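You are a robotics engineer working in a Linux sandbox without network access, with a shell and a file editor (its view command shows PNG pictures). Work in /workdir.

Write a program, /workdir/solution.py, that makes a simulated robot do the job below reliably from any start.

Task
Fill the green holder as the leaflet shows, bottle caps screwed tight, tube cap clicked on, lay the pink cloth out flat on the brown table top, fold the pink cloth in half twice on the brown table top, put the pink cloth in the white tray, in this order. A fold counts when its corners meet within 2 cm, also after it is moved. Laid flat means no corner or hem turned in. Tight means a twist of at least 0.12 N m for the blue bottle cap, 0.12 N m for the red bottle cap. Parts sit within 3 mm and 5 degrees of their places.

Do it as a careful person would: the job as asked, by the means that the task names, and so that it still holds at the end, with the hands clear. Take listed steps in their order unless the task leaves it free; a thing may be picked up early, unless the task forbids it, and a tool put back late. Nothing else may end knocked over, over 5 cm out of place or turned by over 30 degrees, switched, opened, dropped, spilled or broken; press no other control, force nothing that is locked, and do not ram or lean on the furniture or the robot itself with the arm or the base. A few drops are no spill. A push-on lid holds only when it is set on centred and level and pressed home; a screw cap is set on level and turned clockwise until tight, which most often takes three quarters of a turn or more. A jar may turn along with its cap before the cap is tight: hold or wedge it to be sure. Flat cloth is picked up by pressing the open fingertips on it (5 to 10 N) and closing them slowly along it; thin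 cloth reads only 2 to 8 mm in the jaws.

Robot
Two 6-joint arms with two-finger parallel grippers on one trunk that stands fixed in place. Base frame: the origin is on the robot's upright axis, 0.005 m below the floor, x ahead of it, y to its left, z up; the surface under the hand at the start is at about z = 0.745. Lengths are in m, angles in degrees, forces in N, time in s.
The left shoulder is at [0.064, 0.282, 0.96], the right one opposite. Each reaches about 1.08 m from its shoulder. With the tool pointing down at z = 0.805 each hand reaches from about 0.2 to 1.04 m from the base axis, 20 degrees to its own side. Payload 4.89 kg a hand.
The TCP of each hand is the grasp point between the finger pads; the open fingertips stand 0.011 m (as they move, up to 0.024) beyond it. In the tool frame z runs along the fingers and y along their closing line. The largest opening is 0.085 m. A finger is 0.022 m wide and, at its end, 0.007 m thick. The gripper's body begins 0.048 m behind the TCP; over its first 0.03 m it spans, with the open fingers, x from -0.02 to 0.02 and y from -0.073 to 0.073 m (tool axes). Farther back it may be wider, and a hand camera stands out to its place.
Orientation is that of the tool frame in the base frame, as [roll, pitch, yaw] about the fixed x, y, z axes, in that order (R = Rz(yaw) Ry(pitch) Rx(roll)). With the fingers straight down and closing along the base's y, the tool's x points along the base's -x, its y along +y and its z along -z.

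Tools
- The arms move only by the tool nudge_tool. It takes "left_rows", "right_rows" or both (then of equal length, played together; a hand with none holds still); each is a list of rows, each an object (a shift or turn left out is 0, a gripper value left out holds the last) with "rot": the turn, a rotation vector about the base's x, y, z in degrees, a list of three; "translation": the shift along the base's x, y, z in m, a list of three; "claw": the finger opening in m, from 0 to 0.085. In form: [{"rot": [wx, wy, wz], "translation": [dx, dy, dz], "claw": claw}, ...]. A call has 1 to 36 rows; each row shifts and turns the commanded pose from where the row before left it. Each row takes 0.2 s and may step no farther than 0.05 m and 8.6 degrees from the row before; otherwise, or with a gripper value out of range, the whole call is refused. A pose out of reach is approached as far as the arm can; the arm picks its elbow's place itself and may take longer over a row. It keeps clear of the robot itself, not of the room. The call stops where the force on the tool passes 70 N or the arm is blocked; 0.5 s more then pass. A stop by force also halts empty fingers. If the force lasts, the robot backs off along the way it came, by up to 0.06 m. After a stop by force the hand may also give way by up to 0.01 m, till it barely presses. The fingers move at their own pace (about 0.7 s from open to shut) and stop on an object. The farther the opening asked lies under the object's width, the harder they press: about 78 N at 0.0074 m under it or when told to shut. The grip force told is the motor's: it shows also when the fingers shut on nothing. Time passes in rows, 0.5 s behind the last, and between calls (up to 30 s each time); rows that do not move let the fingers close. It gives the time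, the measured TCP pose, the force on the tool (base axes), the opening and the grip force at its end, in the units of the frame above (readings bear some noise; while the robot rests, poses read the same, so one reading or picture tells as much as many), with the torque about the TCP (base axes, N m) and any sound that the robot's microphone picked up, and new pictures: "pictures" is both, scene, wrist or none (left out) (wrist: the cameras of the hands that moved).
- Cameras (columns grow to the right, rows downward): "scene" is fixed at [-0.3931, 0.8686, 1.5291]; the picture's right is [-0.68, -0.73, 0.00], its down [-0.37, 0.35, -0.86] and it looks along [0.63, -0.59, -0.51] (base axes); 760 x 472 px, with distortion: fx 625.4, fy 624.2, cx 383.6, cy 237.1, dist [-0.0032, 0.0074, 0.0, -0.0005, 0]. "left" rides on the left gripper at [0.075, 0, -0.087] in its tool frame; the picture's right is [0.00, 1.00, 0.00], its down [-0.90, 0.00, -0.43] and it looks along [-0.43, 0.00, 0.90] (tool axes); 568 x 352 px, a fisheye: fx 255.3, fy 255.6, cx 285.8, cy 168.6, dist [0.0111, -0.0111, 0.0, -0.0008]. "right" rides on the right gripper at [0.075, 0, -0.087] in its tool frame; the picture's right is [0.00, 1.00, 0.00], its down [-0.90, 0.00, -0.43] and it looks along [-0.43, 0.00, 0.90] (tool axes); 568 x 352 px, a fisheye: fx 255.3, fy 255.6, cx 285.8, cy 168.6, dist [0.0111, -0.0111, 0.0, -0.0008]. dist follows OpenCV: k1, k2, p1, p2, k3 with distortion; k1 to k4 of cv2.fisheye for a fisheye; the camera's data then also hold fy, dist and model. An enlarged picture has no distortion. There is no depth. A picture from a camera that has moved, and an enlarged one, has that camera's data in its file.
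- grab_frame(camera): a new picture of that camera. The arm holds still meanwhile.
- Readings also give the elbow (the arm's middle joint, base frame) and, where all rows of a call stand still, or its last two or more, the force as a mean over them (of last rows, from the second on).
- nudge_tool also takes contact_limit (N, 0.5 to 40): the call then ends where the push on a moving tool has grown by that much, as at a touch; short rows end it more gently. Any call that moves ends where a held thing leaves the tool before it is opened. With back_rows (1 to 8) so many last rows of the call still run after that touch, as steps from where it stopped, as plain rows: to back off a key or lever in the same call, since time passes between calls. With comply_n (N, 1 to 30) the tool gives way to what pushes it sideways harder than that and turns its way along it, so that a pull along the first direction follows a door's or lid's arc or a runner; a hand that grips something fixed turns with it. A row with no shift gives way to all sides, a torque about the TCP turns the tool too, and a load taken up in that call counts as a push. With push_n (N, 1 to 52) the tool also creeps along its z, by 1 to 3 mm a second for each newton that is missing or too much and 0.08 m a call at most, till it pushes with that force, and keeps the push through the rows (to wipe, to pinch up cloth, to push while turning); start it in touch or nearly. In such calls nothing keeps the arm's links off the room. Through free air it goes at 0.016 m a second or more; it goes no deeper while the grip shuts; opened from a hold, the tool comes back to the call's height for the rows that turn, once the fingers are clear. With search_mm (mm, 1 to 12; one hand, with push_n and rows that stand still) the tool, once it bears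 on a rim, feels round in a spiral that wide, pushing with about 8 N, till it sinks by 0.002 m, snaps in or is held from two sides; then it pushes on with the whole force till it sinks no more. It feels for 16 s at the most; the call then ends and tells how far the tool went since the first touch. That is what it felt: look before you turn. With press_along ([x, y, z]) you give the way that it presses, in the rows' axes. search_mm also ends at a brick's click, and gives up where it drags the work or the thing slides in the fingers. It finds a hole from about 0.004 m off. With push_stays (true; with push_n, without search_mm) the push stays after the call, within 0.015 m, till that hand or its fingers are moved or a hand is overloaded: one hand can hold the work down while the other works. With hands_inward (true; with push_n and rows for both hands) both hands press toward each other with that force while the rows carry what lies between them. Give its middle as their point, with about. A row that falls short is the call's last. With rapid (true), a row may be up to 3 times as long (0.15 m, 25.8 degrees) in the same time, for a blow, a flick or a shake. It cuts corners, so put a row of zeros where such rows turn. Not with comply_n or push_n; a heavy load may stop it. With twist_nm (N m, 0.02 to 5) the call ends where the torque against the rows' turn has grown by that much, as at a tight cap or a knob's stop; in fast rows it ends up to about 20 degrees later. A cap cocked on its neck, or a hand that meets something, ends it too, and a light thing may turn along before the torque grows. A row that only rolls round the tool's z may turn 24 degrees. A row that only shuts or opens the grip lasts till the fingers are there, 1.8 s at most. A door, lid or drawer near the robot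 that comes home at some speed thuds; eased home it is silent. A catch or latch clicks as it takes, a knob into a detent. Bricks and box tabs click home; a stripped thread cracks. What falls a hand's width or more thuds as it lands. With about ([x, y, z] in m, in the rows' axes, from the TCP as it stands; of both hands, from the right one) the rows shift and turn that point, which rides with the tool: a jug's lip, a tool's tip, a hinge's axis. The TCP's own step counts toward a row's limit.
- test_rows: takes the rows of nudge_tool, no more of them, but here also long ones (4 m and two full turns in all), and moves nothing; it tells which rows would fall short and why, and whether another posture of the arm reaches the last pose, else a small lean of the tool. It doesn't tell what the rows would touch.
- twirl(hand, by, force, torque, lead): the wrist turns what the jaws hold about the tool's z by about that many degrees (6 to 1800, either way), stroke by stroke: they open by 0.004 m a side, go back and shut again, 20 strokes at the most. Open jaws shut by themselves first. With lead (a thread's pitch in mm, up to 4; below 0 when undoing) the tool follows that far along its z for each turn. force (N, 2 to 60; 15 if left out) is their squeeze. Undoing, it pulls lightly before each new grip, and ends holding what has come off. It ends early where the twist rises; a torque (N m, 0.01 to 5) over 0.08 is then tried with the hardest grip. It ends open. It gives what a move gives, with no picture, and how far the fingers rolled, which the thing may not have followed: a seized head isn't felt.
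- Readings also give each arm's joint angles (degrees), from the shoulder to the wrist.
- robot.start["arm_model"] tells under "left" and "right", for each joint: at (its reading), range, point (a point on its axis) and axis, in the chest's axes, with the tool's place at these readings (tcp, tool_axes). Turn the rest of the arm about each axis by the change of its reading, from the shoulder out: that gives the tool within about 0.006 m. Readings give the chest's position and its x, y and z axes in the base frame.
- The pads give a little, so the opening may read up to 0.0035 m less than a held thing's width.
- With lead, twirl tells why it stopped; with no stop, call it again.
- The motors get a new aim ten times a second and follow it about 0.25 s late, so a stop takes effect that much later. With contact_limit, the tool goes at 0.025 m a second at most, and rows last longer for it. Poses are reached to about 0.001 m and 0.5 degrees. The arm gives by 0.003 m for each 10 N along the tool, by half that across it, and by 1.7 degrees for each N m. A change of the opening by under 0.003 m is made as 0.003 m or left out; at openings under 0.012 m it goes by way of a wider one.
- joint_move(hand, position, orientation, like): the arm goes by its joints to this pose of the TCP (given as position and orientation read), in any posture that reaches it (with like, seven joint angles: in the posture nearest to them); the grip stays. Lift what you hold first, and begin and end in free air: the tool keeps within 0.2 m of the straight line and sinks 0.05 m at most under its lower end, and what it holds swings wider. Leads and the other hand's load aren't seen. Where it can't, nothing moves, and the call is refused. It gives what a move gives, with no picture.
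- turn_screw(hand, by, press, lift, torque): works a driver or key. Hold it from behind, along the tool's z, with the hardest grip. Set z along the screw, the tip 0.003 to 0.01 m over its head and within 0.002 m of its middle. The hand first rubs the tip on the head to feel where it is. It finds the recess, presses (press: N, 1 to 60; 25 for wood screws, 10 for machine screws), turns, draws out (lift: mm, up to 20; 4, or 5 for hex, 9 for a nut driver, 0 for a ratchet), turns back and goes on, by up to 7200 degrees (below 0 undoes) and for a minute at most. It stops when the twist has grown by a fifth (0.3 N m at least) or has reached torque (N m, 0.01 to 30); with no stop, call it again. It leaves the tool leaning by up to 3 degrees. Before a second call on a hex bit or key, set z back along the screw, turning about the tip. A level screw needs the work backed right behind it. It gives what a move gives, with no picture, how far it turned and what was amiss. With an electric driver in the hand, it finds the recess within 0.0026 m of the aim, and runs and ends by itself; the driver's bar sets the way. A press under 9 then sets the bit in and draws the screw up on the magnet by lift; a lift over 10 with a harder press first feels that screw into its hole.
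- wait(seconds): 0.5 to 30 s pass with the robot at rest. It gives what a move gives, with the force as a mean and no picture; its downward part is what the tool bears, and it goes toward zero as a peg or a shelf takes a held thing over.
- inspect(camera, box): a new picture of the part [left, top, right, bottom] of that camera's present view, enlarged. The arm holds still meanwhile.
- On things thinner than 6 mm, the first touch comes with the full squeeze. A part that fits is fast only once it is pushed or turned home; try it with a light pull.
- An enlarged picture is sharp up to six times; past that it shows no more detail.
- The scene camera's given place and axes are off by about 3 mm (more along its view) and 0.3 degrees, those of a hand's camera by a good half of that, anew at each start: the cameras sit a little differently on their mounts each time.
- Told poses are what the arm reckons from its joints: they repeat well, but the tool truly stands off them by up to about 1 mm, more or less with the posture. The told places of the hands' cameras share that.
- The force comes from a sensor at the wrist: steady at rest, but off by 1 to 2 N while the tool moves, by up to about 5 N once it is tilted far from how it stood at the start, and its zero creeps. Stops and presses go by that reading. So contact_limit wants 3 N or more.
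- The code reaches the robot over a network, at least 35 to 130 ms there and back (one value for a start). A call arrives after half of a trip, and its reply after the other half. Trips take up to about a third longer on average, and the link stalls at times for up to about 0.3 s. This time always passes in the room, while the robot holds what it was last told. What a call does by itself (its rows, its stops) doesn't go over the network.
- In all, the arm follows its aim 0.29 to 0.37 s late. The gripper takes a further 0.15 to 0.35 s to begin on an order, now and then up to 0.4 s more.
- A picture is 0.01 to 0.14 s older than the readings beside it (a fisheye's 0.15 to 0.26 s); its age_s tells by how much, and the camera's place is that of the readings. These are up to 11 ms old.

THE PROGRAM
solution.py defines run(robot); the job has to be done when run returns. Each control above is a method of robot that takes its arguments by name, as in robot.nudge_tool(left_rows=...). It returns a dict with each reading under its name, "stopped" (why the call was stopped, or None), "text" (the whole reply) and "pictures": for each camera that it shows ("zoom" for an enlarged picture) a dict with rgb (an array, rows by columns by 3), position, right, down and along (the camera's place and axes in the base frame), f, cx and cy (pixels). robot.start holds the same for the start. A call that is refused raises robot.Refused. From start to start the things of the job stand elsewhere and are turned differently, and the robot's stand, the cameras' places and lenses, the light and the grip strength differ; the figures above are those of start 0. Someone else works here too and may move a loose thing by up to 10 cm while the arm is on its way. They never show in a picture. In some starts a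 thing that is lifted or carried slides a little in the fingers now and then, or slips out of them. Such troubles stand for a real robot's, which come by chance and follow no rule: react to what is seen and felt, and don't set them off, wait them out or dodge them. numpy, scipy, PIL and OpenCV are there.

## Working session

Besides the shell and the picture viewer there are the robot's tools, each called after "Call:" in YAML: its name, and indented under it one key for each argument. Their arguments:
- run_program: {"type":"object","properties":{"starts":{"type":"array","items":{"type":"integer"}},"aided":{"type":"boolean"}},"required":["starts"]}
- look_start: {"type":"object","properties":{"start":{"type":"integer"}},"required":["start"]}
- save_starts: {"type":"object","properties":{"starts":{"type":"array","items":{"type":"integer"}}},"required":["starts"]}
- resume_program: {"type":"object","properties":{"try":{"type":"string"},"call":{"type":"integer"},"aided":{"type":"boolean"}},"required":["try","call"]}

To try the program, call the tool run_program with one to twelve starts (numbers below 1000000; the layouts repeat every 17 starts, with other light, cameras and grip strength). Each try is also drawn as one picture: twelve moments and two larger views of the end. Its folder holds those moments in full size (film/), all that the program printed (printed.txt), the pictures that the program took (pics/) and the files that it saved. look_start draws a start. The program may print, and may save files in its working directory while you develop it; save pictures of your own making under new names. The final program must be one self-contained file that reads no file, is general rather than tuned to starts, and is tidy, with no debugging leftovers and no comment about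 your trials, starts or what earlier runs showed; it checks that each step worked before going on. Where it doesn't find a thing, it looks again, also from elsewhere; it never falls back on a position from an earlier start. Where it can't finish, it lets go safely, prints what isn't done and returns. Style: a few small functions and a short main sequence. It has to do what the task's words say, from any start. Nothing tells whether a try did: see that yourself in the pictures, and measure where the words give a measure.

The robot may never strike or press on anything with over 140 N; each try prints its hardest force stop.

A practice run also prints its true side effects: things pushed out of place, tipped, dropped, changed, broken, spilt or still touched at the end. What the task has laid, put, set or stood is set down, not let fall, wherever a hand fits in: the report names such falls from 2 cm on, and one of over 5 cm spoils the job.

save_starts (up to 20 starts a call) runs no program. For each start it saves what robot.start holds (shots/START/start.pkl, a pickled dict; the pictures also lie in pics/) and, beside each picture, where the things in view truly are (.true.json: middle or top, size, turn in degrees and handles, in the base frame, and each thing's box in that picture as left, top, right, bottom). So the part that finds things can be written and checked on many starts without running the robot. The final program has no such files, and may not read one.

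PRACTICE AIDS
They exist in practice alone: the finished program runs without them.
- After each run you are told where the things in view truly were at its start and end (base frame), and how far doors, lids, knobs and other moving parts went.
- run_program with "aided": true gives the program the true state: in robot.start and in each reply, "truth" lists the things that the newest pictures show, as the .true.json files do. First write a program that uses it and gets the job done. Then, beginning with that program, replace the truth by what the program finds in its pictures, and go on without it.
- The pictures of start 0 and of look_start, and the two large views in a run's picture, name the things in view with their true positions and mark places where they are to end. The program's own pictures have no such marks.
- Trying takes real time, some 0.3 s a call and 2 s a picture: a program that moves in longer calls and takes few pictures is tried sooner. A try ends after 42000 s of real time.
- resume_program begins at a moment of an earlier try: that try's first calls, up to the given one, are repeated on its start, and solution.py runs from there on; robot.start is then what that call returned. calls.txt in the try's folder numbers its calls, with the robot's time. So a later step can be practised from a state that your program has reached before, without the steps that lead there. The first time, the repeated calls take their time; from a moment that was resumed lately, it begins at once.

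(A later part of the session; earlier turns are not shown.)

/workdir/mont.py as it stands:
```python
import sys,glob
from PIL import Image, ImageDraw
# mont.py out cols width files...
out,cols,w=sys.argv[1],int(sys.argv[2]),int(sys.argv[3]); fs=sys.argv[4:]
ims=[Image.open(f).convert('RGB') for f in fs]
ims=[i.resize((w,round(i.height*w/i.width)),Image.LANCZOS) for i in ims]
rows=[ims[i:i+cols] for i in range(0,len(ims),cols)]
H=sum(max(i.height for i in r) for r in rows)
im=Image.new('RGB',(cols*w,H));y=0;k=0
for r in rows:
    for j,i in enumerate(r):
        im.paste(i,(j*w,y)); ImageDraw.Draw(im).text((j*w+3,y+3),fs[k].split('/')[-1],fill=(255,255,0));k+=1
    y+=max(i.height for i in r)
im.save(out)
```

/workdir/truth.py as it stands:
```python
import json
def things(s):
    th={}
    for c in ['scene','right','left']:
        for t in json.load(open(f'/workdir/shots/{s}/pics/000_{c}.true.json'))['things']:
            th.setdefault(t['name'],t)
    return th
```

```bash
cd /workdir
cat > src/10_motion.py <<'EOF'
"""Fill the wiping-kit holder, then spread the pink cloth, fold it twice and lay it in the tray."""
import itertools
from dataclasses import dataclass

import cv2
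import numpy as np
from scipy import ndimage
from scipy.optimize import least_squares
from scipy.spatial.transform import Rotation

HANDS = ("left", "right")
X, Y, Z = np.eye(3)
DOWN = np.diag([-1.0, 1.0, -1.0])
OPEN = 0.085


class Trouble(Exception):
    """A step did not work out."""


# ---------------------------------------------------------------- geometry

def unit(v):
    v = np.asarray(v, float)
    return v / np.maximum(np.linalg.norm(v, axis=-1, keepdims=True), 1e-12)


def norm(v):
    return np.linalg.norm(v, axis=-1)


def turn(axis, degrees):
    return Rotation.from_rotvec(unit(axis) * np.radians(degrees)).as_matrix()


def rotvec(matrix):
    return Rotation.from_matrix(matrix).as_rotvec(degrees=True)


def heading(v):
    return np.degrees(np.arctan2(v[1], v[0]))


def level(degrees):
    return np.array([np.cos(np.radians(degrees)), np.sin(np.radians(degrees)), 0.0])


def wrap(degrees, period=360):
    return (degrees + period / 2) % period - period / 2


def at_height(point, z):
    return np.array([point[0], point[1], z])


class Pose:
    """A rigid frame: position p and rotation matrix R."""

    def __init__(self, p=(0, 0, 0), R=None):
        self.p = np.array(p, float)
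        self.R = np.eye(3) if R is None else np.array(R, float)

    def __matmul__(self, other):
        return Pose(self(other.p), self.R @ other.R)

    def __call__(self, points):
        return np.asarray(points, float) @ self.R.T + self.p

    def inv(self):
        return Pose(-self.p @ self.R, self.R.T)

    def shifted(self, by):
        return Pose(self.p + by, self.R)

    def varied(self, step):
        """Shifted by step[:3] and turned about its origin by the rotation vector step[3:]."""
        return Pose(self.p + step[:3], Rotation.from_rotvec(step[3:]).as_matrix() @ self.R)

    def toward(self, other, share):
        spin = Rotation.from_matrix(other.R @ self.R.T).as_rotvec()
        return self.varied(np.r_[other.p - self.p, spin] * share)


def hand_down(point, camera_side, lean=0.0):
    """Fingers down at a point, the camera toward a heading; lean tips the wrist away from the camera."""
    return Pose(point, turn(Z, camera_side + 180) @ turn(Y, lean) @ DOWN)


# ---------------------------------------------------------------- arms

class Arm:
    """Closed-form reach and wrist roll of one arm, with the elbow up."""

    def __init__(self, model, chest):
        points, axes = np.array(model["point"]) + chest, np.array(model["axis"])
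        gap = lambda a, b, axis: norm(np.cross(b - a, unit(axis)))
        self.base = at_height(points[0], points[1][2])
        self.longest = gap(points[1], points[3], axes[1]) + gap(points[3], points[4], axes[1])
        self.offset = (points[5] - self.base) @ unit(axes[1])
        self.wrist = gap(points[5], points[6], axes[1])
        self.flange = norm(model["tcp"] + chest - points[6])

    def wrist_axis(self, p, along):
        centre = p - self.flange * along - self.base
        out = heading(centre) - np.degrees(np.arcsin(np.clip(self.offset / norm(centre[:2]), -1, 1)))
        axis = np.cross(along, level(out + 90))
        knuckle = centre - self.wrist * unit(axis)
        return axis, np.hypot(knuckle @ level(out), knuckle[2])

    def roll(self, pose):
        back = -self.wrist_axis(pose.p, pose.R[:, 2])[0]
        return np.degrees(np.arctan2(np.cross(back, pose.R[:, 0]) @ pose.R[:, 2], back @ pose.R[:, 0]))

    def reaches(self, pose, spare=0.006):
        axis, span = self.wrist_axis(pose.p, pose.R[:, 2])
        return 0.25 < span < self.longest - spare and norm(axis) > 0.35 and abs(self.roll(pose)) < 171

    def between(self, start, end, share):
        """A pose on the way from start to end that keeps the wrist roll inside its range."""
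        p = start.p + (end.p - start.p) * share
        along = unit(start.R[:, 2] * (1 - share) + end.R[:, 2] * share)
        roll = self.roll(start) * (1 - share) + self.roll(end) * share
        x = turn(along, roll) @ -unit(self.wrist_axis(p, along)[0])
        return Pose(p, np.c_[x, np.cross(along, x), along])


def resample(paths, step, degrees):
    """Spread rows evenly over dense paths (one per hand), so that no row is longer than asked."""
    lengths = [[max(norm(b.p - a.p) / step, norm(rotvec(b.R @ a.R.T)) / degrees)
                for a, b in zip(path, path[1:])] for path in paths.values()]
    run = np.r_[0, np.cumsum(np.max(lengths, axis=0) + 1e-9)]
    marks = np.interp(np.linspace(0, run[-1], int(np.ceil(run[-1])) + 1), run, np.arange(len(run)))
    index = np.minimum(marks.astype(int), len(run) - 2)
    return {hand: [path[i].toward(path[i + 1], mark - i) for i, mark in zip(index, marks)]
            for hand, path in paths.items()}


class Rig:
    """The robot with its latest readings, and moves given as poses."""

    def __init__(self, robot):
        self.robot = robot
        self.reading = dict(robot.start)
        chest = np.array(robot.start["chest position"])
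        self.arm = {hand: Arm(robot.start["arm_model"][hand], chest) for hand in HANDS}
        self.mount = {hand: Pose() for hand in HANDS}

    def call(self, control, **arguments):
        reply = getattr(self.robot, control)(**arguments)
        self.reading.update(reply)
        return reply

    def pose(self, hand):
        angles = self.reading[hand + "_orientation"]
        return Pose(self.reading[hand + "_position"], Rotation.from_euler("xyz", angles, degrees=True).as_matrix())

    def width(self, hand):
        return self.reading[hand + "_gripper_width"]

    def force(self, hand):
        return np.array(self.reading[hand + "_wrist_force"])

    def rows(self, rows, **options):
        """Play rows for one or both hands; tells why they were stopped, or None."""
        for first in range(0, max(map(len, rows.values())), 36):
            part = {hand + "_rows": each[first:first + 36] for hand, each in rows.items()}
            stopped = self.call("nudge_tool", **part, **options)["stopped"]
            if stopped:
                return stopped
        return None

    def follow(self, paths, step=0.045, degrees=8.0, claw=None, rest=0, **options):
        """Run the hands together through dense lists of poses, from where they stand."""
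        paths = resample({hand: [self.pose(hand)] + list(path) for hand, path in paths.items()}, step, degrees)
        rows = {hand: [{"translation": (b.p - a.p).tolist(), "rot": rotvec(b.R @ a.R.T).tolist()}
                       for a, b in zip(path, path[1:])] + [{}] * rest for hand, path in paths.items()}
        if claw is not None:
            for each in rows.values():
                each[0]["claw"] = float(min(claw, OPEN))
        return self.rows(rows, **options)

    def route(self, hand, *stops):
        legs = zip((self.pose(hand),) + stops, stops)
        return [self.arm[hand].between(a, b, share) for a, b in legs for share in np.linspace(0, 1, 13)[1:]]

    def move(self, hand, *stops, **options):
        return self.follow({hand: self.route(hand, *stops)}, **options)

    def move_both(self, stops, **options):
        return self.follow({hand: self.route(hand, *each) for hand, each in stops.items()}, **options)

    def shift(self, hand, by, **options):
        return self.follow({hand: [self.pose(hand).shifted(by)]}, **options)

    def settle(self, hand, goal):
        """Take up what is left between the hand and its goal."""
        for _ in range(3):
            now = self.pose(hand)
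            if norm(goal.p - now.p) < 0.0004 and norm(rotvec(goal.R @ now.R.T)) < 0.35:
                break
            self.follow({hand: [goal]})

    def grip(self, hands, width, **options):
        return self.rows({hand: [{"claw": float(np.clip(width, 0, OPEN))}] for hand in hands}, **options)
EOF
cat > exp/dbg.py <<'EOF'

# ---------------------------------------------------------------- dev helpers
import pickle, time, sys
np.set_printoptions(precision=4,suppress=True,linewidth=200)
_log=open('log.txt','w'); _t0=time.time(); _n=[0]
def log(*a):
    print(f'[{_n[0]}]',*a,file=_log,flush=True)
_call=Rig.call
def _logged(self,control,**kw):
    r=_call(self,control,**kw); _n[0]+=1
    extra=[l for l in r['text'].split('\n') if not l.startswith(('left_','right_','chest','time','left joints','right joints','truth')) and 'has an f, cx' not in l]
    if control not in('inspect','grab_frame'):
        hs=[h for h in HANDS if h+'_rows' in kw or kw.get('hand')==h] or HANDS
        o={k:v for k,v in kw.items() if not k.endswith('_rows')}
        log('   ',f"t={r['time']} w={time.time()-_t0:.0f}",control[:5],o or '',*[f"{h[0]}:{r[h+'_position']} {r[h+'_orientation']} F{r[h+'_wrist_force']} T{r[h+'_wrist_torque']} w{r[h+'_gripper_width']} g{r[h+'_grip_force']}" for h in hs],[e[:150] for e in extra] or '')
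    return r
Rig.call=_logged
def truth(rig,name):
    for t in rig.reading.get('truth',[]):
        if t['name']==name: return t
def cloth_truth(rig,T=None,tag=''):
    t=truth(rig,'pink cloth')
    if t: log('CLOTH',tag,(np.round(T.inv()(t['own_corners']),3).tolist() if T else t['own_corners']),t['lies_open'],t['top_z'])
    return t
def true_table(rig):
    for cam in ('right','left','scene',None):
        t=truth(rig,'white tray')
        if t: break
        rig.call('grab_frame',camera=cam)
    R=turn(Z,t['yaw']+90)
    return Pose(np.r_[t['centre'][:2],t['foot_top_z'][0]]+R@[0.15,0.33,0],R)
MOUNT0=Pose([0.075,0,-0.087],np.c_[[0,1,0],unit([-0.9026,0,-0.4305]),unit([-0.4305,0,0.9026])])
def looking(cam_pos,along,right):
    a=unit(along); r=np.array(right,float); r=unit(r-a*(r@a))
    return Pose(cam_pos,np.c_[r,np.cross(a,r),a])@MOUNT0.inv()
def zoom(rig,h,box=(150,40,420,250),name=None):
    z=rig.call('inspect',camera=h,box=list(box))['pictures']['zoom']
    if name: cv2.imwrite(name+'.png',z['rgb'][...,::-1])
    return z
EOF
cat > b.sh <<'EOF'
#!/bin/bash
cd /workdir; cat src/*.py exp/dbg.py "$@" > solution.py; python3 -m py_compile solution.py; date
EOF
chmod +x b.sh
python3 - <<'EOF'
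exec(open('/workdir/src/10_motion.py').read())
import pickle
for s in (0,3,8):
    d=pickle.load(open(f'/workdir/shots/{s}/start.pkl','rb'))
    class R: start=d
    g=Rig(R)
    for h in HANDS:
        a=g.arm[h]; print(h,a.base,a.longest,a.offset,a.wrist,a.flange,a.roll(g.pose(h)),d[h+'_joint angles'],a.wrist_axis(g.pose(h).p,g.pose(h).R[:,2]))
print(hand_down([0,0,0],180).R, hand_down([0,0,0],180,20).R)
a=g.arm['left']
print(a.wrist_axis(np.array([0.7914,-0.1363,0.8497]),np.array([0,0,-1.])),a.wrist_axis(np.array([0.8575,-0.0127,0.9093]),np.array([0,0,-1.])))
EOF
```

```text
left [0.06   0.4199 0.9599] 0.816906220872979 -0.13399206608303524 0.14144741057370622 0.14200035211223963 1.5464366783203003 [-1.5, 11.5, 0.0, 87.6, 99.2, 90.0, -1.6] (array([0.99963426, 0.02698713, 0.00174469]), np.float64(0.5004853690740176))
right [ 0.06   -0.4201  0.9599] 0.81696418451053 0.13396422487026124 0.14140841479138427 0.14200003521126336 10.84531010479547 [10.8, 9.0, 0.0, 91.6, 100.6, 90.0, 10.8] (array([0.98213721, 0.18815805, 0.00171415]), np.float64(0.4793409531277994))
left [0.0598 0.4201 0.96  ] 0.8169968275706512 -0.13394430933027845 0.14142142659512352 0.14200014084500048 -0.02229917069283925 [0.0, 24.5, 0.0, 79.4, 103.9, 90.0, 0.0] (array([ 9.99998401e-01, -3.89193939e-04, -1.74532823e-03]), np.float64(0.5502897216764666))
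right [ 0.0598 -0.4199  0.96  ] 0.8170607643265979 0.13396644833704563 0.14137955532027208 0.1421 6.455883035869394 [6.5, 24.1, 0.0, 82.0, 106.1, 90.0, 6.4] (array([9.93658726e-01, 1.12438144e-01, 1.37697013e-17]), np.float64(0.5394175120214006))
left [0.0602 0.42   0.9598] 0.8170550454528434 -0.13399906200998593 0.1414351390210846 0.14210003518648415 10.969725812300526 [-10.9, 6.4, 0.0, 103.0, 109.3, 90.0, -11.0] (array([ 9.81727867e-01,  1.90290292e-01, -2.33038398e-17]), np.float64(0.4221157238645357))
right [ 0.0602 -0.42    0.9598] 0.8169765890044591 0.1340370503631827 0.14131854064588717 0.14210017593233315 1.833945697361306 [1.9, 15.4, 0.0, 84.1, 99.6, 90.0, 1.8] (array([0.99942887, 0.03374731, 0.00174443]), np.float64(0.519741781760759))
[[-1.0000000e+00  2.4492936e-16  0.0000000e+00]
 [ 2.4492936e-16  1.0000000e+00  0.0000000e+00]
 [ 0.0000000e+00  0.0000000e+00 -1.0000000e+00]] [[-9.39692621e-01  2.44929360e-16 -3.42020143e-01]
 [ 2.30158312e-16  1.00000000e+00  8.37707748e-17]
 [ 3.42020143e-01  0.00000000e+00 -9.39692621e-01]]
(array([ 0.8756528 , -0.48294118,  0.        ]), np.float64(0.7681691730662867)) (array([ 0.93972568, -0.34192931,  0.        ]), np.float64(0.7612917888447427))
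```

```bash
cd /workdir; python3 - <<'EOF'
s=open('src/10_motion.py').read()
s=s.replace('''        self.wrist = gap(points[5], points[6], axes[1])
        self.flange = norm(model["tcp"] + chest - points[6])
''','''        self.wrist = gap(points[5], points[6], axes[6])
        self.flange = gap(points[5], model["tcp"] + chest, axes[5])
''')
open('src/10_motion.py','w').write(s)
exec(s)
import pickle
d=pickle.load(open(f'/workdir/shots/0/start.pkl','rb'))
class R: start=d
g=Rig(R)
a=g.arm['left'];print(a.wrist,a.flange)
print(a.wrist_axis(np.array([0.7914,-0.1363,0.8497]),np.array([0,0,-1.])),a.wrist_axis(np.array([0.8575,-0.0127,0.9093]),np.array([0,0,-1.])),a.wrist_axis(np.array([0.7629,-0.1754,0.8331]),np.array([0,0,-1.])))
EOF
cat > exp/cl.py <<'EOF'
def epinch(rig,h,p,side,z0,w=0.04,lean=0,n=3):
    up=hand_down(at_height(p,z0+0.10),side,lean)
    rig.move(h,up,up.shifted([0,0,-0.10+0.031+0.011*np.sin(np.radians(abs(lean)))]),claw=w)
    rig.shift(h,[0,0,-0.02],contact_limit=4,step=0.004)
    rig.rows({h:[{'claw':float(x)} for x in np.linspace(w,0,n+1)[1:]]},push_n=7)
def lean_for(rig,h,p,side,z0):
    for lean in (0,-10,10,-20,20,-30,30):
        if all(rig.arm[h].reaches(hand_down(at_height(p,z0+dz),side,lean)) for dz in (0.02,0.1)): return lean
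EOF
cat > exp/e2.py <<'EOF'
def run(robot):
    rig=Rig(robot)
    T=true_table(rig); a=heading(T.R[:,0]); z0=T.p[2]
    c=cloth_truth(rig,T); cc=np.array(c['centre'])
    k=np.array(c['own_corners'][2])
    d=unit(at_height(cc-k,0))
    rig.move('left',hand_down(T([-0.2,0.45,0.35]),180))
    epinch(rig,'right',k+d*0.02,heading(d),z0)
    rig.shift('right',[0,0,0.03],rest=2)
    for i,yw in enumerate((0,180,90,0,180,45)):
        # drag toward -y ; camera side = ridge side. yw=0: ridge trails
        side=a+90+(yw if yw<180 else 170)
        rig.move('right',hand_down(T([-0.2,-0.03,0.45]),side))
        rig.move('right',hand_down(T([-0.2,0.05,0.42]),side),rest=6,pictures='wrist'); cloth_truth(rig,T,'hang')
        rig.follow({'right':[hand_down(T([-0.2,0.05-0.38*s,0.42-0.35*s]),side) for s in np.linspace(0,1,20)[1:]]},step=0.03)
        rig.move('left',looking(T([-0.22,0.05,0.36]),[0.05,-0.3,-1],[0,1,0]))
        zoom(rig,'left',name=f'k{i}'); cloth_truth(rig,T,f'kite {yw}')
        rig.move('left',hand_down(T([-0.2,0.45,0.35]),180))
EOF
./b.sh exp/cl.py exp/e2.py
```

```text
0.10000719192342543 0.24203062226999839
(array([ 0.8757469 , -0.48277052,  0.        ]), np.float64(0.8197015027895941)) (array([ 0.93978486, -0.3417666 ,  0.        ]), np.float64(0.8199780598477521)) (array([ 0.84899403, -0.52840244,  0.        ]), np.float64(0.8194509610114311))
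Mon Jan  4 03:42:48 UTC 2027
```

Call:
run_program:
  starts: [6,5]
  aided: true

```text
start 6: the program ran to its end; ended at 114 s after 41 calls; force stops 0; side effects: wk cloth is still touched; picture: runs/007_start6/film.png
truly, at the start (base frame, m): cleaner dropper bottle middle [0.67, 0.203, 0.782], turned 97.0 degrees; anti-static dropper bottle middle [0.816, 0.439, 0.782], turned -89.0 degrees; yellow dusting brush middle [0.547, 0.352, 0.749], turned 97.0 degrees; purple swab tube middle [0.564, 0.139, 0.778], turned 50.0 degrees; orange dust blower middle [0.686, 0.34, 0.788], turned -91.0 degrees; teal polishing block middle [0.764, 0.09, 0.768], turned 157.0 degrees; blue bottle cap middle [0.662, 0.407, 0.753], turned 69.0 degrees; red bottle cap middle [0.668, 0.279, 0.753], turned 72.0 degrees; white tube cap middle [0.581, 0.185, 0.75], turned 121.0 degrees; pink cloth middle [0.791, -0.087, 0.758], its own corners [[0.814, -0.033, 0.742], [0.85, -0.124, 0.742], [0.829, -0.207, 0.742], [0.733, -0.062, 0.744]], 29% lying open; brown table top top [0.805, -0.058, 0.742], turned -96.0 degrees; tray top [0.62, -0.369, 0.746], turned -96.0 degrees; white tray middle [0.62, -0.369, 0.752], turned -96.0 degrees
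truly, at the end (base frame, m): cleaner dropper bottle middle [0.67, 0.203, 0.782], turned 97.0 degrees; anti-static dropper bottle middle [0.816, 0.439, 0.782], turned -89.0 degrees; yellow dusting brush middle [0.547, 0.352, 0.749], turned 97.0 degrees; purple swab tube middle [0.564, 0.139, 0.778], turned 50.0 degrees; orange dust blower middle [0.686, 0.34, 0.788], turned -91.0 degrees; teal polishing block middle [0.764, 0.09, 0.768], turned 157.0 degrees; blue bottle cap middle [0.662, 0.407, 0.753], turned 69.0 degrees; red bottle cap middle [0.668, 0.279, 0.753], turned 72.0 degrees; white tube cap middle [0.581, 0.185, 0.75], turned 121.0 degrees; pink cloth middle [0.586, -0.186, 0.76], its own corners [[0.645, 0.008, 0.742], [0.558, -0.203, 0.752], [0.58, -0.375, 0.791], [0.562, -0.171, 0.744]], 48% lying open; brown table top top [0.805, -0.058, 0.742], turned -96.0 degrees; tray top [0.62, -0.369, 0.746], turned -96.0 degrees; white tray middle [0.62, -0.369, 0.752], turned -96.0 degrees

start 5: the program ran to its end; ended at 108 s after 41 calls; force stops 0; side effects: wk cloth is still touched; picture: runs/007_start5/film.png
truly, at the start (base frame, m): cleaner dropper bottle middle [0.627, 0.224, 0.79], turned -103.0 degrees; anti-static dropper bottle middle [0.814, 0.061, 0.79], turned 144.0 degrees; yellow dusting brush middle [0.683, 0.193, 0.756], turned 83.0 degrees; purple swab tube middle [0.636, 0.083, 0.785], turned -5.0 degrees; orange dust blower middle [0.741, 0.437, 0.795], turned -173.0 degrees; teal polishing block middle [0.536, 0.228, 0.775], turned 164.0 degrees; blue bottle cap middle [0.587, 0.334, 0.761], turned 125.0 degrees; red bottle cap middle [0.704, 0.309, 0.761], turned 167.0 degrees; white tube cap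 middle [0.5, 0.098, 0.757], turned -20.0 degrees; pink cloth middle [0.777, -0.052, 0.767], its own corners [[0.792, 0.008, 0.75], [0.838, -0.08, 0.757], [0.817, -0.175, 0.75], [0.727, -0.027, 0.766]], 28% lying open; brown table top top [0.827, -0.087, 0.75], turned -93.0 degrees; tray top [0.662, -0.41, 0.753], turned -93.0 degrees; white tray middle [0.662, -0.41, 0.759], turned -93.0 degrees; wiping kit leaflet middle [0.973, 0.076, 0.882], turned -86.0 degrees
truly, at the end (base frame, m): cleaner dropper bottle middle [0.627, 0.224, 0.79], turned -103.0 degrees; anti-static dropper bottle middle [0.814, 0.061, 0.79], turned 144.0 degrees; yellow dusting brush middle [0.683, 0.193, 0.756], turned 83.0 degrees; purple swab tube middle [0.636, 0.083, 0.786], turned -5.0 degrees; orange dust blower middle [0.741, 0.437, 0.795], turned -173.0 degrees; teal polishing block middle [0.536, 0.228, 0.775], turned 164.0 degrees; blue bottle cap middle [0.587, 0.334, 0.761], turned 125.0 degrees; red bottle cap middle [0.704, 0.309, 0.761], turned 167.0 degrees; white tube cap middle [0.5, 0.098, 0.757], turned -20.0 degrees; pink cloth middle [0.56, -0.231, 0.768], its own corners [[0.468, -0.054, 0.749], [0.634, -0.166, 0.75], [0.624, -0.42, 0.788], [0.651, -0.191, 0.75]], 42% lying open; brown table top top [0.827, -0.087, 0.75], turned -93.0 degrees; tray top [0.662, -0.41, 0.753], turned -93.0 degrees; white tray middle [0.662, -0.41, 0.759], turned -93.0 degrees
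```

```bash
cd /workdir; ls runs/007_start6; for s in 6 5; do grep CLOTH runs/007_start$s/log.txt; tail -1 runs/007_start$s/log.txt | cut -c1-50; done;  python3 mont.py v/a.png 4 420 runs/007_start6/k?.png runs/007_start5/k?.png
```

```text
calls.txt
film
film.png
k0.png
k1.png
k2.png
k3.png
k4.png
k5.png
log.txt
pics
printed.txt
solution.py
[0] CLOTH  [[0.008, 0.024, 0.0], [0.053, -0.062, 0.0], [0.041, -0.147, 0.0], [-0.07, -0.013, 0.002]] 0.29 0.791
[7] CLOTH hang [[-0.114, 0.106, 0.08], [-0.242, 0.051, 0.183], [-0.2, 0.036, 0.398], [-0.222, 0.033, 0.144]] 0.15 1.151
[10] CLOTH kite 0 [[-0.116, -0.012, 0.002], [-0.131, -0.167, 0.0], [-0.2, -0.344, 0.05], [-0.265, -0.154, 0.002]] 0.5 0.803
[13] CLOTH hang [[-0.268, 0.048, 0.072], [-0.125, 0.043, 0.195], [-0.198, 0.063, 0.399], [-0.155, 0.022, 0.143]] 0.17 1.151
[16] CLOTH kite 180 [[-0.264, -0.037, 0.01], [-0.173, -0.168, 0.0], [-0.199, -0.317, 0.05], [-0.148, -0.226, 0.019]] 0.34 0.802
[19] CLOTH hang [[-0.243, 0.144, 0.048], [-0.171, -0.002, 0.186], [-0.187, 0.05, 0.399], [-0.197, 0.016, 0.143]] 0.17 1.152
[22] CLOTH kite 90 [[-0.247, 0.029, 0.008], [-0.217, -0.145, 0.002], [-0.186, -0.33, 0.05], [-0.218, -0.173, 0.001]] 0.44 0.803
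[25] CLOTH hang [[-0.123, 0.127, 0.046], [-0.226, -0.004, 0.197], [-0.2, 0.036, 0.398], [-0.171, 0.054, 0.143]] 0.17 1.152
[28] CLOTH kite 0 [[-0.131, 0.029, 0.003], [-0.226, -0.169, 0.008], [-0.2, -0.344, 0.05], [-0.19, -0.092, 0.011]] 0.4 0.803
[31] CLOTH hang [[-0.239, 0.019, 0.037], [-0.144, 0.055, 0.202], [-0.197, 0.063, 0.399], [-0.174, 0.032, 0.143]] 0.12 1.151
[34] CLOTH kite 180 [[-0.243, -0.004, 0.0], [-0.141, -0.169, 0.023], [-0.198, -0.317, 0.049], [-0.159, -0.119, 0.003]] 0.41 0.801
[37] CLOTH hang [[-0.178, 0.141, 0.039], [-0.209, -0.017, 0.201], [-0.191, 0.04, 0.398], [-0.225, 0.064, 0.137]] 0.15 1.151
[40] CLOTH kite 45 [[-0.165, 0.048, 0.0], [-0.229, -0.171, 0.009], [-0.189, -0.34, 0.05], [-0.228, -0.139, 0.002]] 0.48 0.803
[41]     t=113.6 w=409 nudge  l:[0.6526, 0.411, 1.
[0] CLOTH  [[-0.042, 0.094, 0.001], [0.008, 0.009, 0.008], [-0.008, -0.087, 0.001], [-0.105, 0.056, 0.017]] 0.28 0.8
[7] CLOTH hang [[-0.223, 0.173, 0.046], [-0.112, 0.029, 0.179], [-0.199, 0.031, 0.391], [-0.158, 0.028, 0.137]] 0.17 1.154
[10] CLOTH kite 0 [[-0.232, 0.043, 0.009], [-0.149, -0.1, 0.001], [-0.199, -0.35, 0.042], [-0.186, -0.13, 0.001]] 0.49 0.805
[13] CLOTH hang [[-0.262, -0.04, 0.036], [-0.198, 0.113, 0.161], [-0.198, 0.064, 0.387], [-0.183, 0.087, 0.131]] 0.16 1.154
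[16] CLOTH kite 180 [[-0.252, -0.043, 0.001], [-0.125, -0.128, 0.007], [-0.198, -0.316, 0.039], [-0.145, -0.118, 0.004]] 0.39 0.805
[19] CLOTH hang [[-0.301, 0.02, 0.033], [-0.167, 0.118, 0.161], [-0.183, 0.051, 0.388], [-0.168, 0.092, 0.134]] 0.16 1.154
[22] CLOTH kite 90 [[-0.279, -0.015, 0.001], [-0.148, -0.107, 0.001], [-0.183, -0.33, 0.039], [-0.158, -0.113, 0.004]] 0.4 0.805
[25] CLOTH hang [[-0.234, 0.171, 0.039], [-0.126, 0.043, 0.159], [-0.199, 0.032, 0.389], [-0.143, 0.043, 0.136]] 0.16 1.154
[28] CLOTH kite 0 [[-0.208, 0.056, 0.006], [-0.159, -0.136, 0.001], [-0.198, -0.35, 0.04], [-0.181, -0.133, 0.001]] 0.46 0.817
[31] CLOTH hang [[-0.29, -0.029, 0.037], [-0.171, 0.095, 0.161], [-0.199, 0.064, 0.388], [-0.166, 0.084, 0.133]] 0.16 1.155
[34] CLOTH kite 180 [[-0.307, -0.01, 0.001], [-0.152, -0.121, 0.021], [-0.198, -0.315, 0.038], [-0.139, -0.121, 0.022]] 0.43 0.806
[37] CLOTH hang [[-0.326, 0.083, 0.036], [-0.146, 0.096, 0.157], [-0.186, 0.039, 0.388], [-0.146, 0.091, 0.138]] 0.15 1.154
[40] CLOTH kite 45 [[-0.362, 0.015, 0.0], [-0.191, -0.088, 0.001], [-0.187, -0.342, 0.039], [-0.172, -0.112, 0.001]] 0.42 0.805
[41]     t=108.3 w=368 nudge  l:[0.6525, 0.3719, 1
```

View /workdir/v/a.png

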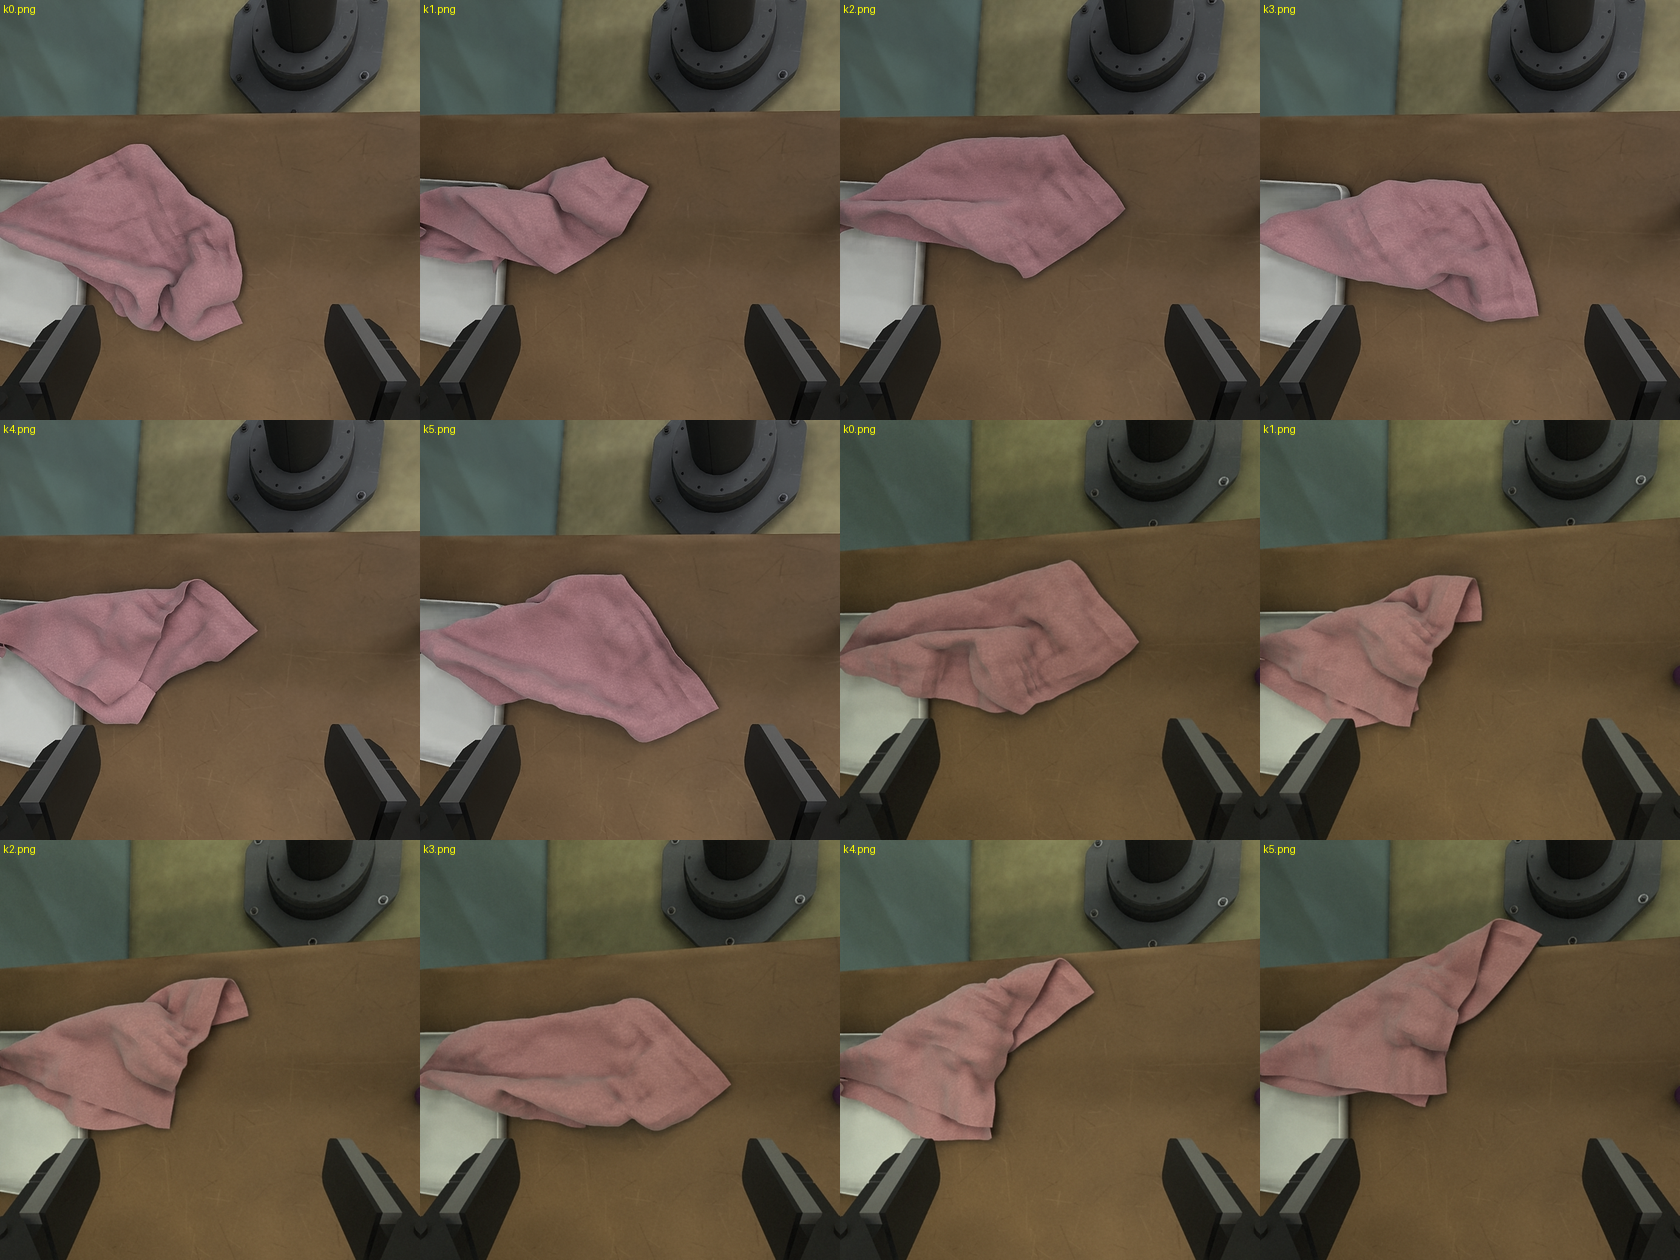

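```bash
cd /workdir; python3 mont.py v/a.png 4 420 $(ls runs/007_start6/pics/*right.png | tail -6) $(ls runs/007_start5/pics/*right.png | tail -6); grep -v CLOTH runs/007_start6/log.txt | head -12 | cut -c1-330
```

```text
[1]     t=1.1 w=1 nudge  l:[0.6515, 0.4117, 1.092] [-180.0, 0.0, -180.0] F[-0.5, 0.3, 0.1] T[-0.04, -0.07, 0.0] w0.0853 g0.1 
[2]     t=4.0 w=2 nudge  r:[0.8233, -0.1871, 0.7738] [179.9, -0.1, 107.5] F[-0.6, -0.7, 0.3] T[0.1, -0.09, 0.01] w0.0397 g0.0 
[3]     t=5.5 w=4 nudge {'contact_limit': 4} r:[0.8228, -0.188, 0.7659] [-180.0, -0.1, 107.5] F[-0.5, -0.5, 0.6] T[0.07, -0.02, 0.0] w0.0399 g0.2 ["stopped in row 4 (right hand): the force on the tool changed by as much as was asked; the commanded pose now lies on the row's line, as far along as t"]
[4]     t=8.6 w=12 nudge {'push_n': 7} r:[0.8229, -0.1877, 0.7701] [179.9, 0.3, 107.6] F[-2.3, -1.2, 8.0] T[0.02, 0.02, 0.0] w0.0021 g87.4 
[5]     t=9.8 w=16 nudge  r:[0.8226, -0.1878, 0.7969] [179.9, 0.2, 107.6] F[-0.4, -0.2, -0.5] T[0.05, -0.07, 0.01] w0.0021 g88.2 
[6]     t=12.9 w=24 nudge  r:[0.6016, -0.0653, 1.1924] [-179.8, -0.2, 84.2] F[-0.1, -0.5, 0.2] T[0.06, -0.01, 0.08] w0.0021 g87.5 
[7]     t=15.2 w=30 nudge {'pictures': 'wrist'} r:[0.6101, 0.014, 1.1607] [179.8, 0.1, 83.9] F[0.0, -0.8, 0.0] T[0.09, -0.02, 0.09] w0.0021 g87.8 
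[8]     t=19.5 w=44 nudge  r:[0.5706, -0.3651, 0.8123] [-179.9, -0.2, 84.0] F[-0.6, -0.5, 0.7] T[0.09, -0.1, 0.09] w0.0021 g87.4 
[9]     t=22.4 w=55 nudge  l:[0.6258, -0.0159, 0.997] [-162.0, -21.5, 172.4] F[-0.5, 1.2, 1.0] T[-0.13, -0.11, 0.07] w0.0853 g0.1 
[11]     t=25.2 w=67 nudge  l:[0.6515, 0.4125, 1.0925] [-179.9, -0.2, 179.8] F[-0.3, 0.0, 0.3] T[0.01, -0.05, 0.0] w0.0853 g0.1 
[12]     t=30.3 w=89 nudge  r:[0.6017, -0.0658, 1.1924] [179.8, 0.3, -106.2] F[-0.1, -0.4, -1.1] T[0.05, -0.02, -0.09] w0.0017 g87.6 
[13]     t=32.6 w=99 nudge {'pictures': 'wrist'} r:[0.6096, 0.0142, 1.1619] [-179.8, 0.0, -105.9] F[-0.2, -0.9, 0.1] T[0.12, -0.03, -0.09] w0.0017 g87.7 
```

View /workdir/v/a.png

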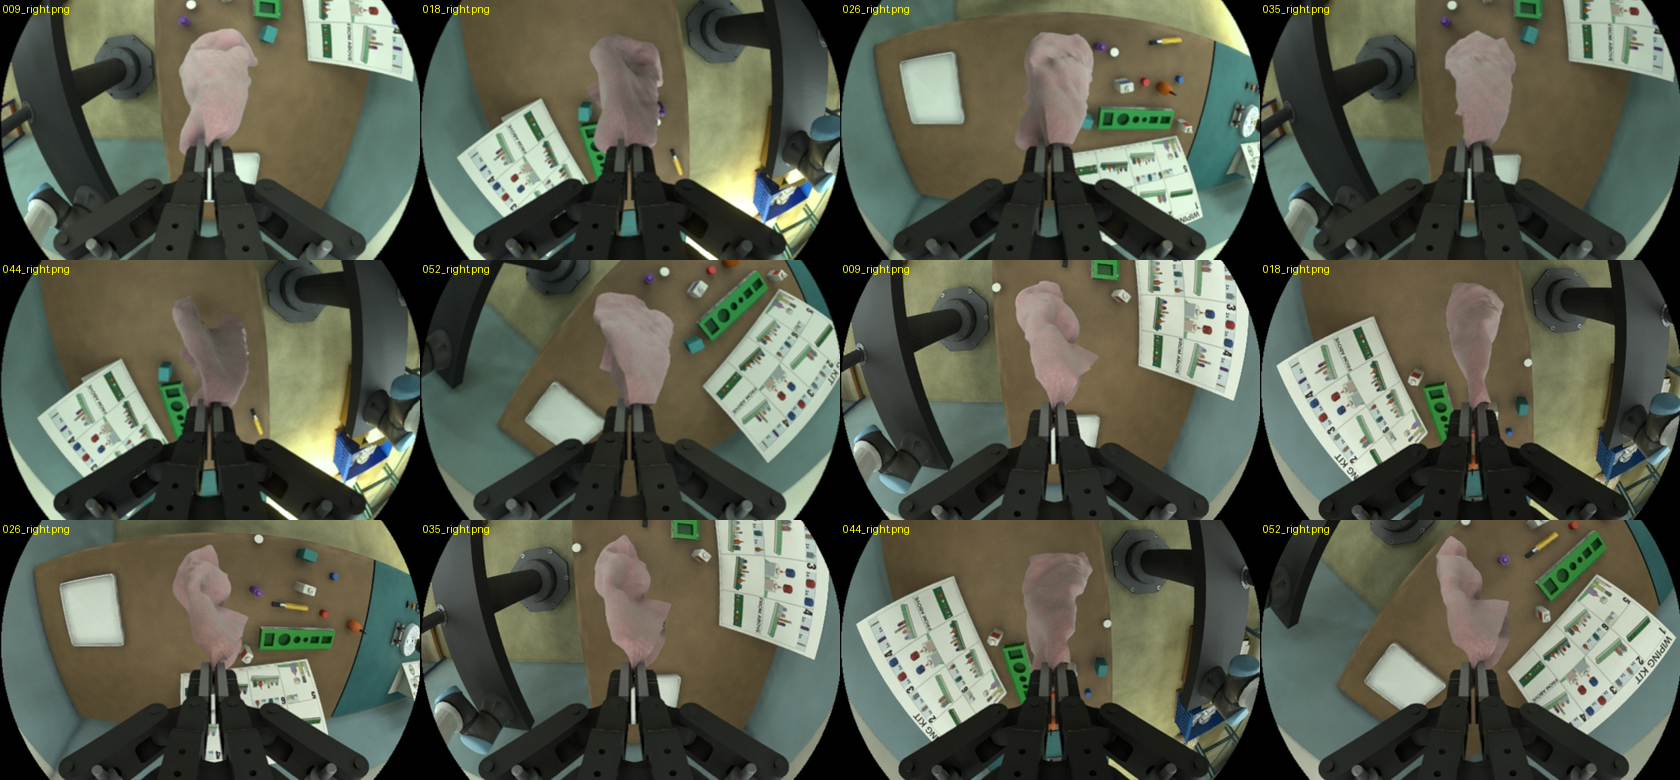

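```bash
cd /workdir; cat > colstat.py <<'EOF'
import pickle,numpy as np,cv2,os
from truth import things
np.set_printoptions(precision=2,suppress=True,linewidth=220)
def proj(c,P):
    d=np.atleast_2d(P)-c['position']; x,y,z=d@c['right'],d@c['down'],d@c['along']
    r=np.hypot(x,y); th=np.arctan2(r,z); k=c['dist']; t=th*(1+k[0]*th**2+k[1]*th**4+k[2]*th**6+k[3]*th**8)
    return np.c_[c['f']*t*x/r+c['cx'],c['fy']*t*y/r+c['cy']]
def col(c,P,rad=1):
    u,v=proj(c,P)[0].round().astype(int)
    if not(60<u<508 and 3<v<200): return None
    return np.median(c['rgb'][v-rad:v+rad+1,u-rad:u+rad+1].reshape(-1,3),0)
f=lambda c: np.array([np.log((c[0]+4)/(c[1]+4)),np.log((c[2]+4)/(c[1]+4)),np.log(c.mean()+4)])
res={}
for s in sorted(map(int,os.listdir('shots'))):
    d=pickle.load(open(f'shots/{s}/start.pkl','rb')); th=things(s)
    for h in('left','right'):
        c=d['pictures'][h]
        tr=np.array(th['white tray']['centre']); z=tr[2]-0.01
        a=np.radians(th['white tray']['yaw']+90);R=np.array([[np.cos(a),-np.sin(a),0],[np.sin(a),np.cos(a),0],[0,0,1]])
        o=np.r_[tr[:2],z]+R@[0.15,0.33,0]
        tb=[col(c,o+R@[x,y,0]) for x in np.linspace(-.32,-.1,8) for y in np.linspace(-.2,.57,20)]
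        tb=[t for t in tb if t is not None]
        if len(tb)<10: continue
        tb=np.median(tb,0); res.setdefault('table abs',[]).append(f(tb))
        for n,t in th.items():
            if 'centre' not in t or 'leaflet' in n: continue
            p=np.array(t['centre'])
            if 'blower' in n: p=p-[0,0,0.02]
            if 'bottle' in n and 'cap' not in n: p=p+[0,0,0.024]
            if 'brush' in n: p=p+0.02*np.array([np.cos(np.radians(t['yaw'])),np.sin(np.radians(t['yaw'])),0])
            k=col(c,p,3 if 'cloth' in n or 'tray' in n else 1)
            if k is not None: res.setdefault(n,[]).append(f(k)-f(tb)); res.setdefault(n+' abs',[]).append(f(k))
for n,v in sorted(res.items(),key=lambda x:x[0].endswith('abs')):
    v=np.array(v); print(f'{n:32s}',len(v),'med',np.median(v,0),'min',v.min(0),'max',v.max(0))
EOF
python3 colstat.py; for f in runs/002_start2/pics/*zoom.json runs/005_start7/pics/*zoom.json; do python3 -c "
import json,sys;d=json.load(open('$f'));print({k:d[k] for k in d if k in('f','cx','cy','fy')})"; done | tail -7
```

```text
cleaner dropper bottle           24 med [-0.22  0.2   0.73] min [-0.27  0.15  0.39] max [-0.17  0.3   0.91]
anti-static dropper bottle       20 med [-0.21  0.21  0.75] min [-0.26  0.17  0.13] max [-0.09  0.3   0.92]
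yellow dusting brush             30 med [-0.06 -0.64  0.5 ] min [-0.16 -0.89  0.19] max [ 0.01 -0.32  0.65]
orange dust blower               35 med [ 0.49 -0.65 -0.02] min [ 0.37 -1.61 -0.4 ] max [ 0.65 -0.36  0.25]
teal polishing block             42 med [-0.9   0.25  0.15] min [-1.13  0.14 -0.6 ] max [-0.73  0.37  0.38]
blue bottle cap                  38 med [-0.64  0.74  0.21] min [-0.88  0.58 -0.7 ] max [-0.45  0.87  0.42]
red bottle cap                   42 med [0.69 0.15 0.16] min [ 0.39 -0.19 -0.78] max [0.95 0.39 0.45]
white tube cap                   39 med [-0.2   0.25  0.83] min [-0.27  0.18  0.3 ] max [-0.01  0.55  0.95]
pink cloth                       30 med [0.05 0.3  0.47] min [-0.01  0.21  0.31] max [0.12 0.34 0.56]
white tray                       23 med [-0.2   0.25  0.75] min [-0.25  0.17  0.61] max [-0.13  0.37  0.86]
purple swab tube                 29 med [ 0.27  1.   -0.16] min [ 0.14  0.73 -0.52] max [0.45 1.2  0.18]
table abs                        54 med [ 0.2  -0.28  4.65] min [ 0.05 -0.43  4.28] max [ 0.31 -0.14  4.89]
cleaner dropper bottle abs       24 med [-0.   -0.06  5.29] min [-0.09 -0.2   4.95] max [0.07 0.09 5.51]
anti-static dropper bottle abs   20 med [ 0.02 -0.07  5.34] min [-0.11 -0.19  4.69] max [0.17 0.06 5.5 ]
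yellow dusting brush abs         30 med [ 0.15 -0.93  5.1 ] min [ 0.03 -1.32  4.83] max [ 0.27 -0.59  5.31]
orange dust blower abs           35 med [ 0.69 -0.95  4.62] min [ 0.54 -1.95  4.33] max [ 0.84 -0.59  4.9 ]
teal polishing block abs         42 med [-0.7  -0.04  4.71] min [-0.92 -0.29  3.94] max [-0.52  0.17  5.03]
blue bottle cap abs              38 med [-0.44  0.45  4.81] min [-0.68  0.28  3.86] max [-0.2   0.69  5.24]
red bottle cap abs               42 med [ 0.87 -0.12  4.73] min [ 0.63 -0.53  3.78] max [1.21 0.21 5.16]
white tube cap abs               39 med [ 0.   -0.02  5.43] min [-0.09 -0.18  4.99] max [0.08 0.26 5.56]
pink cloth abs                   30 med [0.27 0.01 5.13] min [ 0.13 -0.12  4.78] max [0.34 0.15 5.31]
white tray abs                   23 med [-0.01 -0.03  5.45] min [-0.15 -0.13  5.29] max [0.05 0.04 5.56]
purple swab tube abs             29 med [0.48 0.74 4.43] min [0.35 0.41 4.07] max [0.69 0.91 4.81]
{'f': 401.9, 'cx': 285.9, 'cy': 363.8}
{'f': 257.6, 'cx': 285.9, 'cy': 374.8}
{'f': 257.6, 'cx': 285.9, 'cy': 374.8}
{'f': 423.4, 'cx': 285.9, 'cy': 382.8}
{'f': 1140.9, 'cx': 409.4, 'cy': 227.6}
{'f': 557.0, 'cx': 286.3, 'cy': 122.4}
{'f': 557.0, 'cx': 286.3, 'cy': 122.4}
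```

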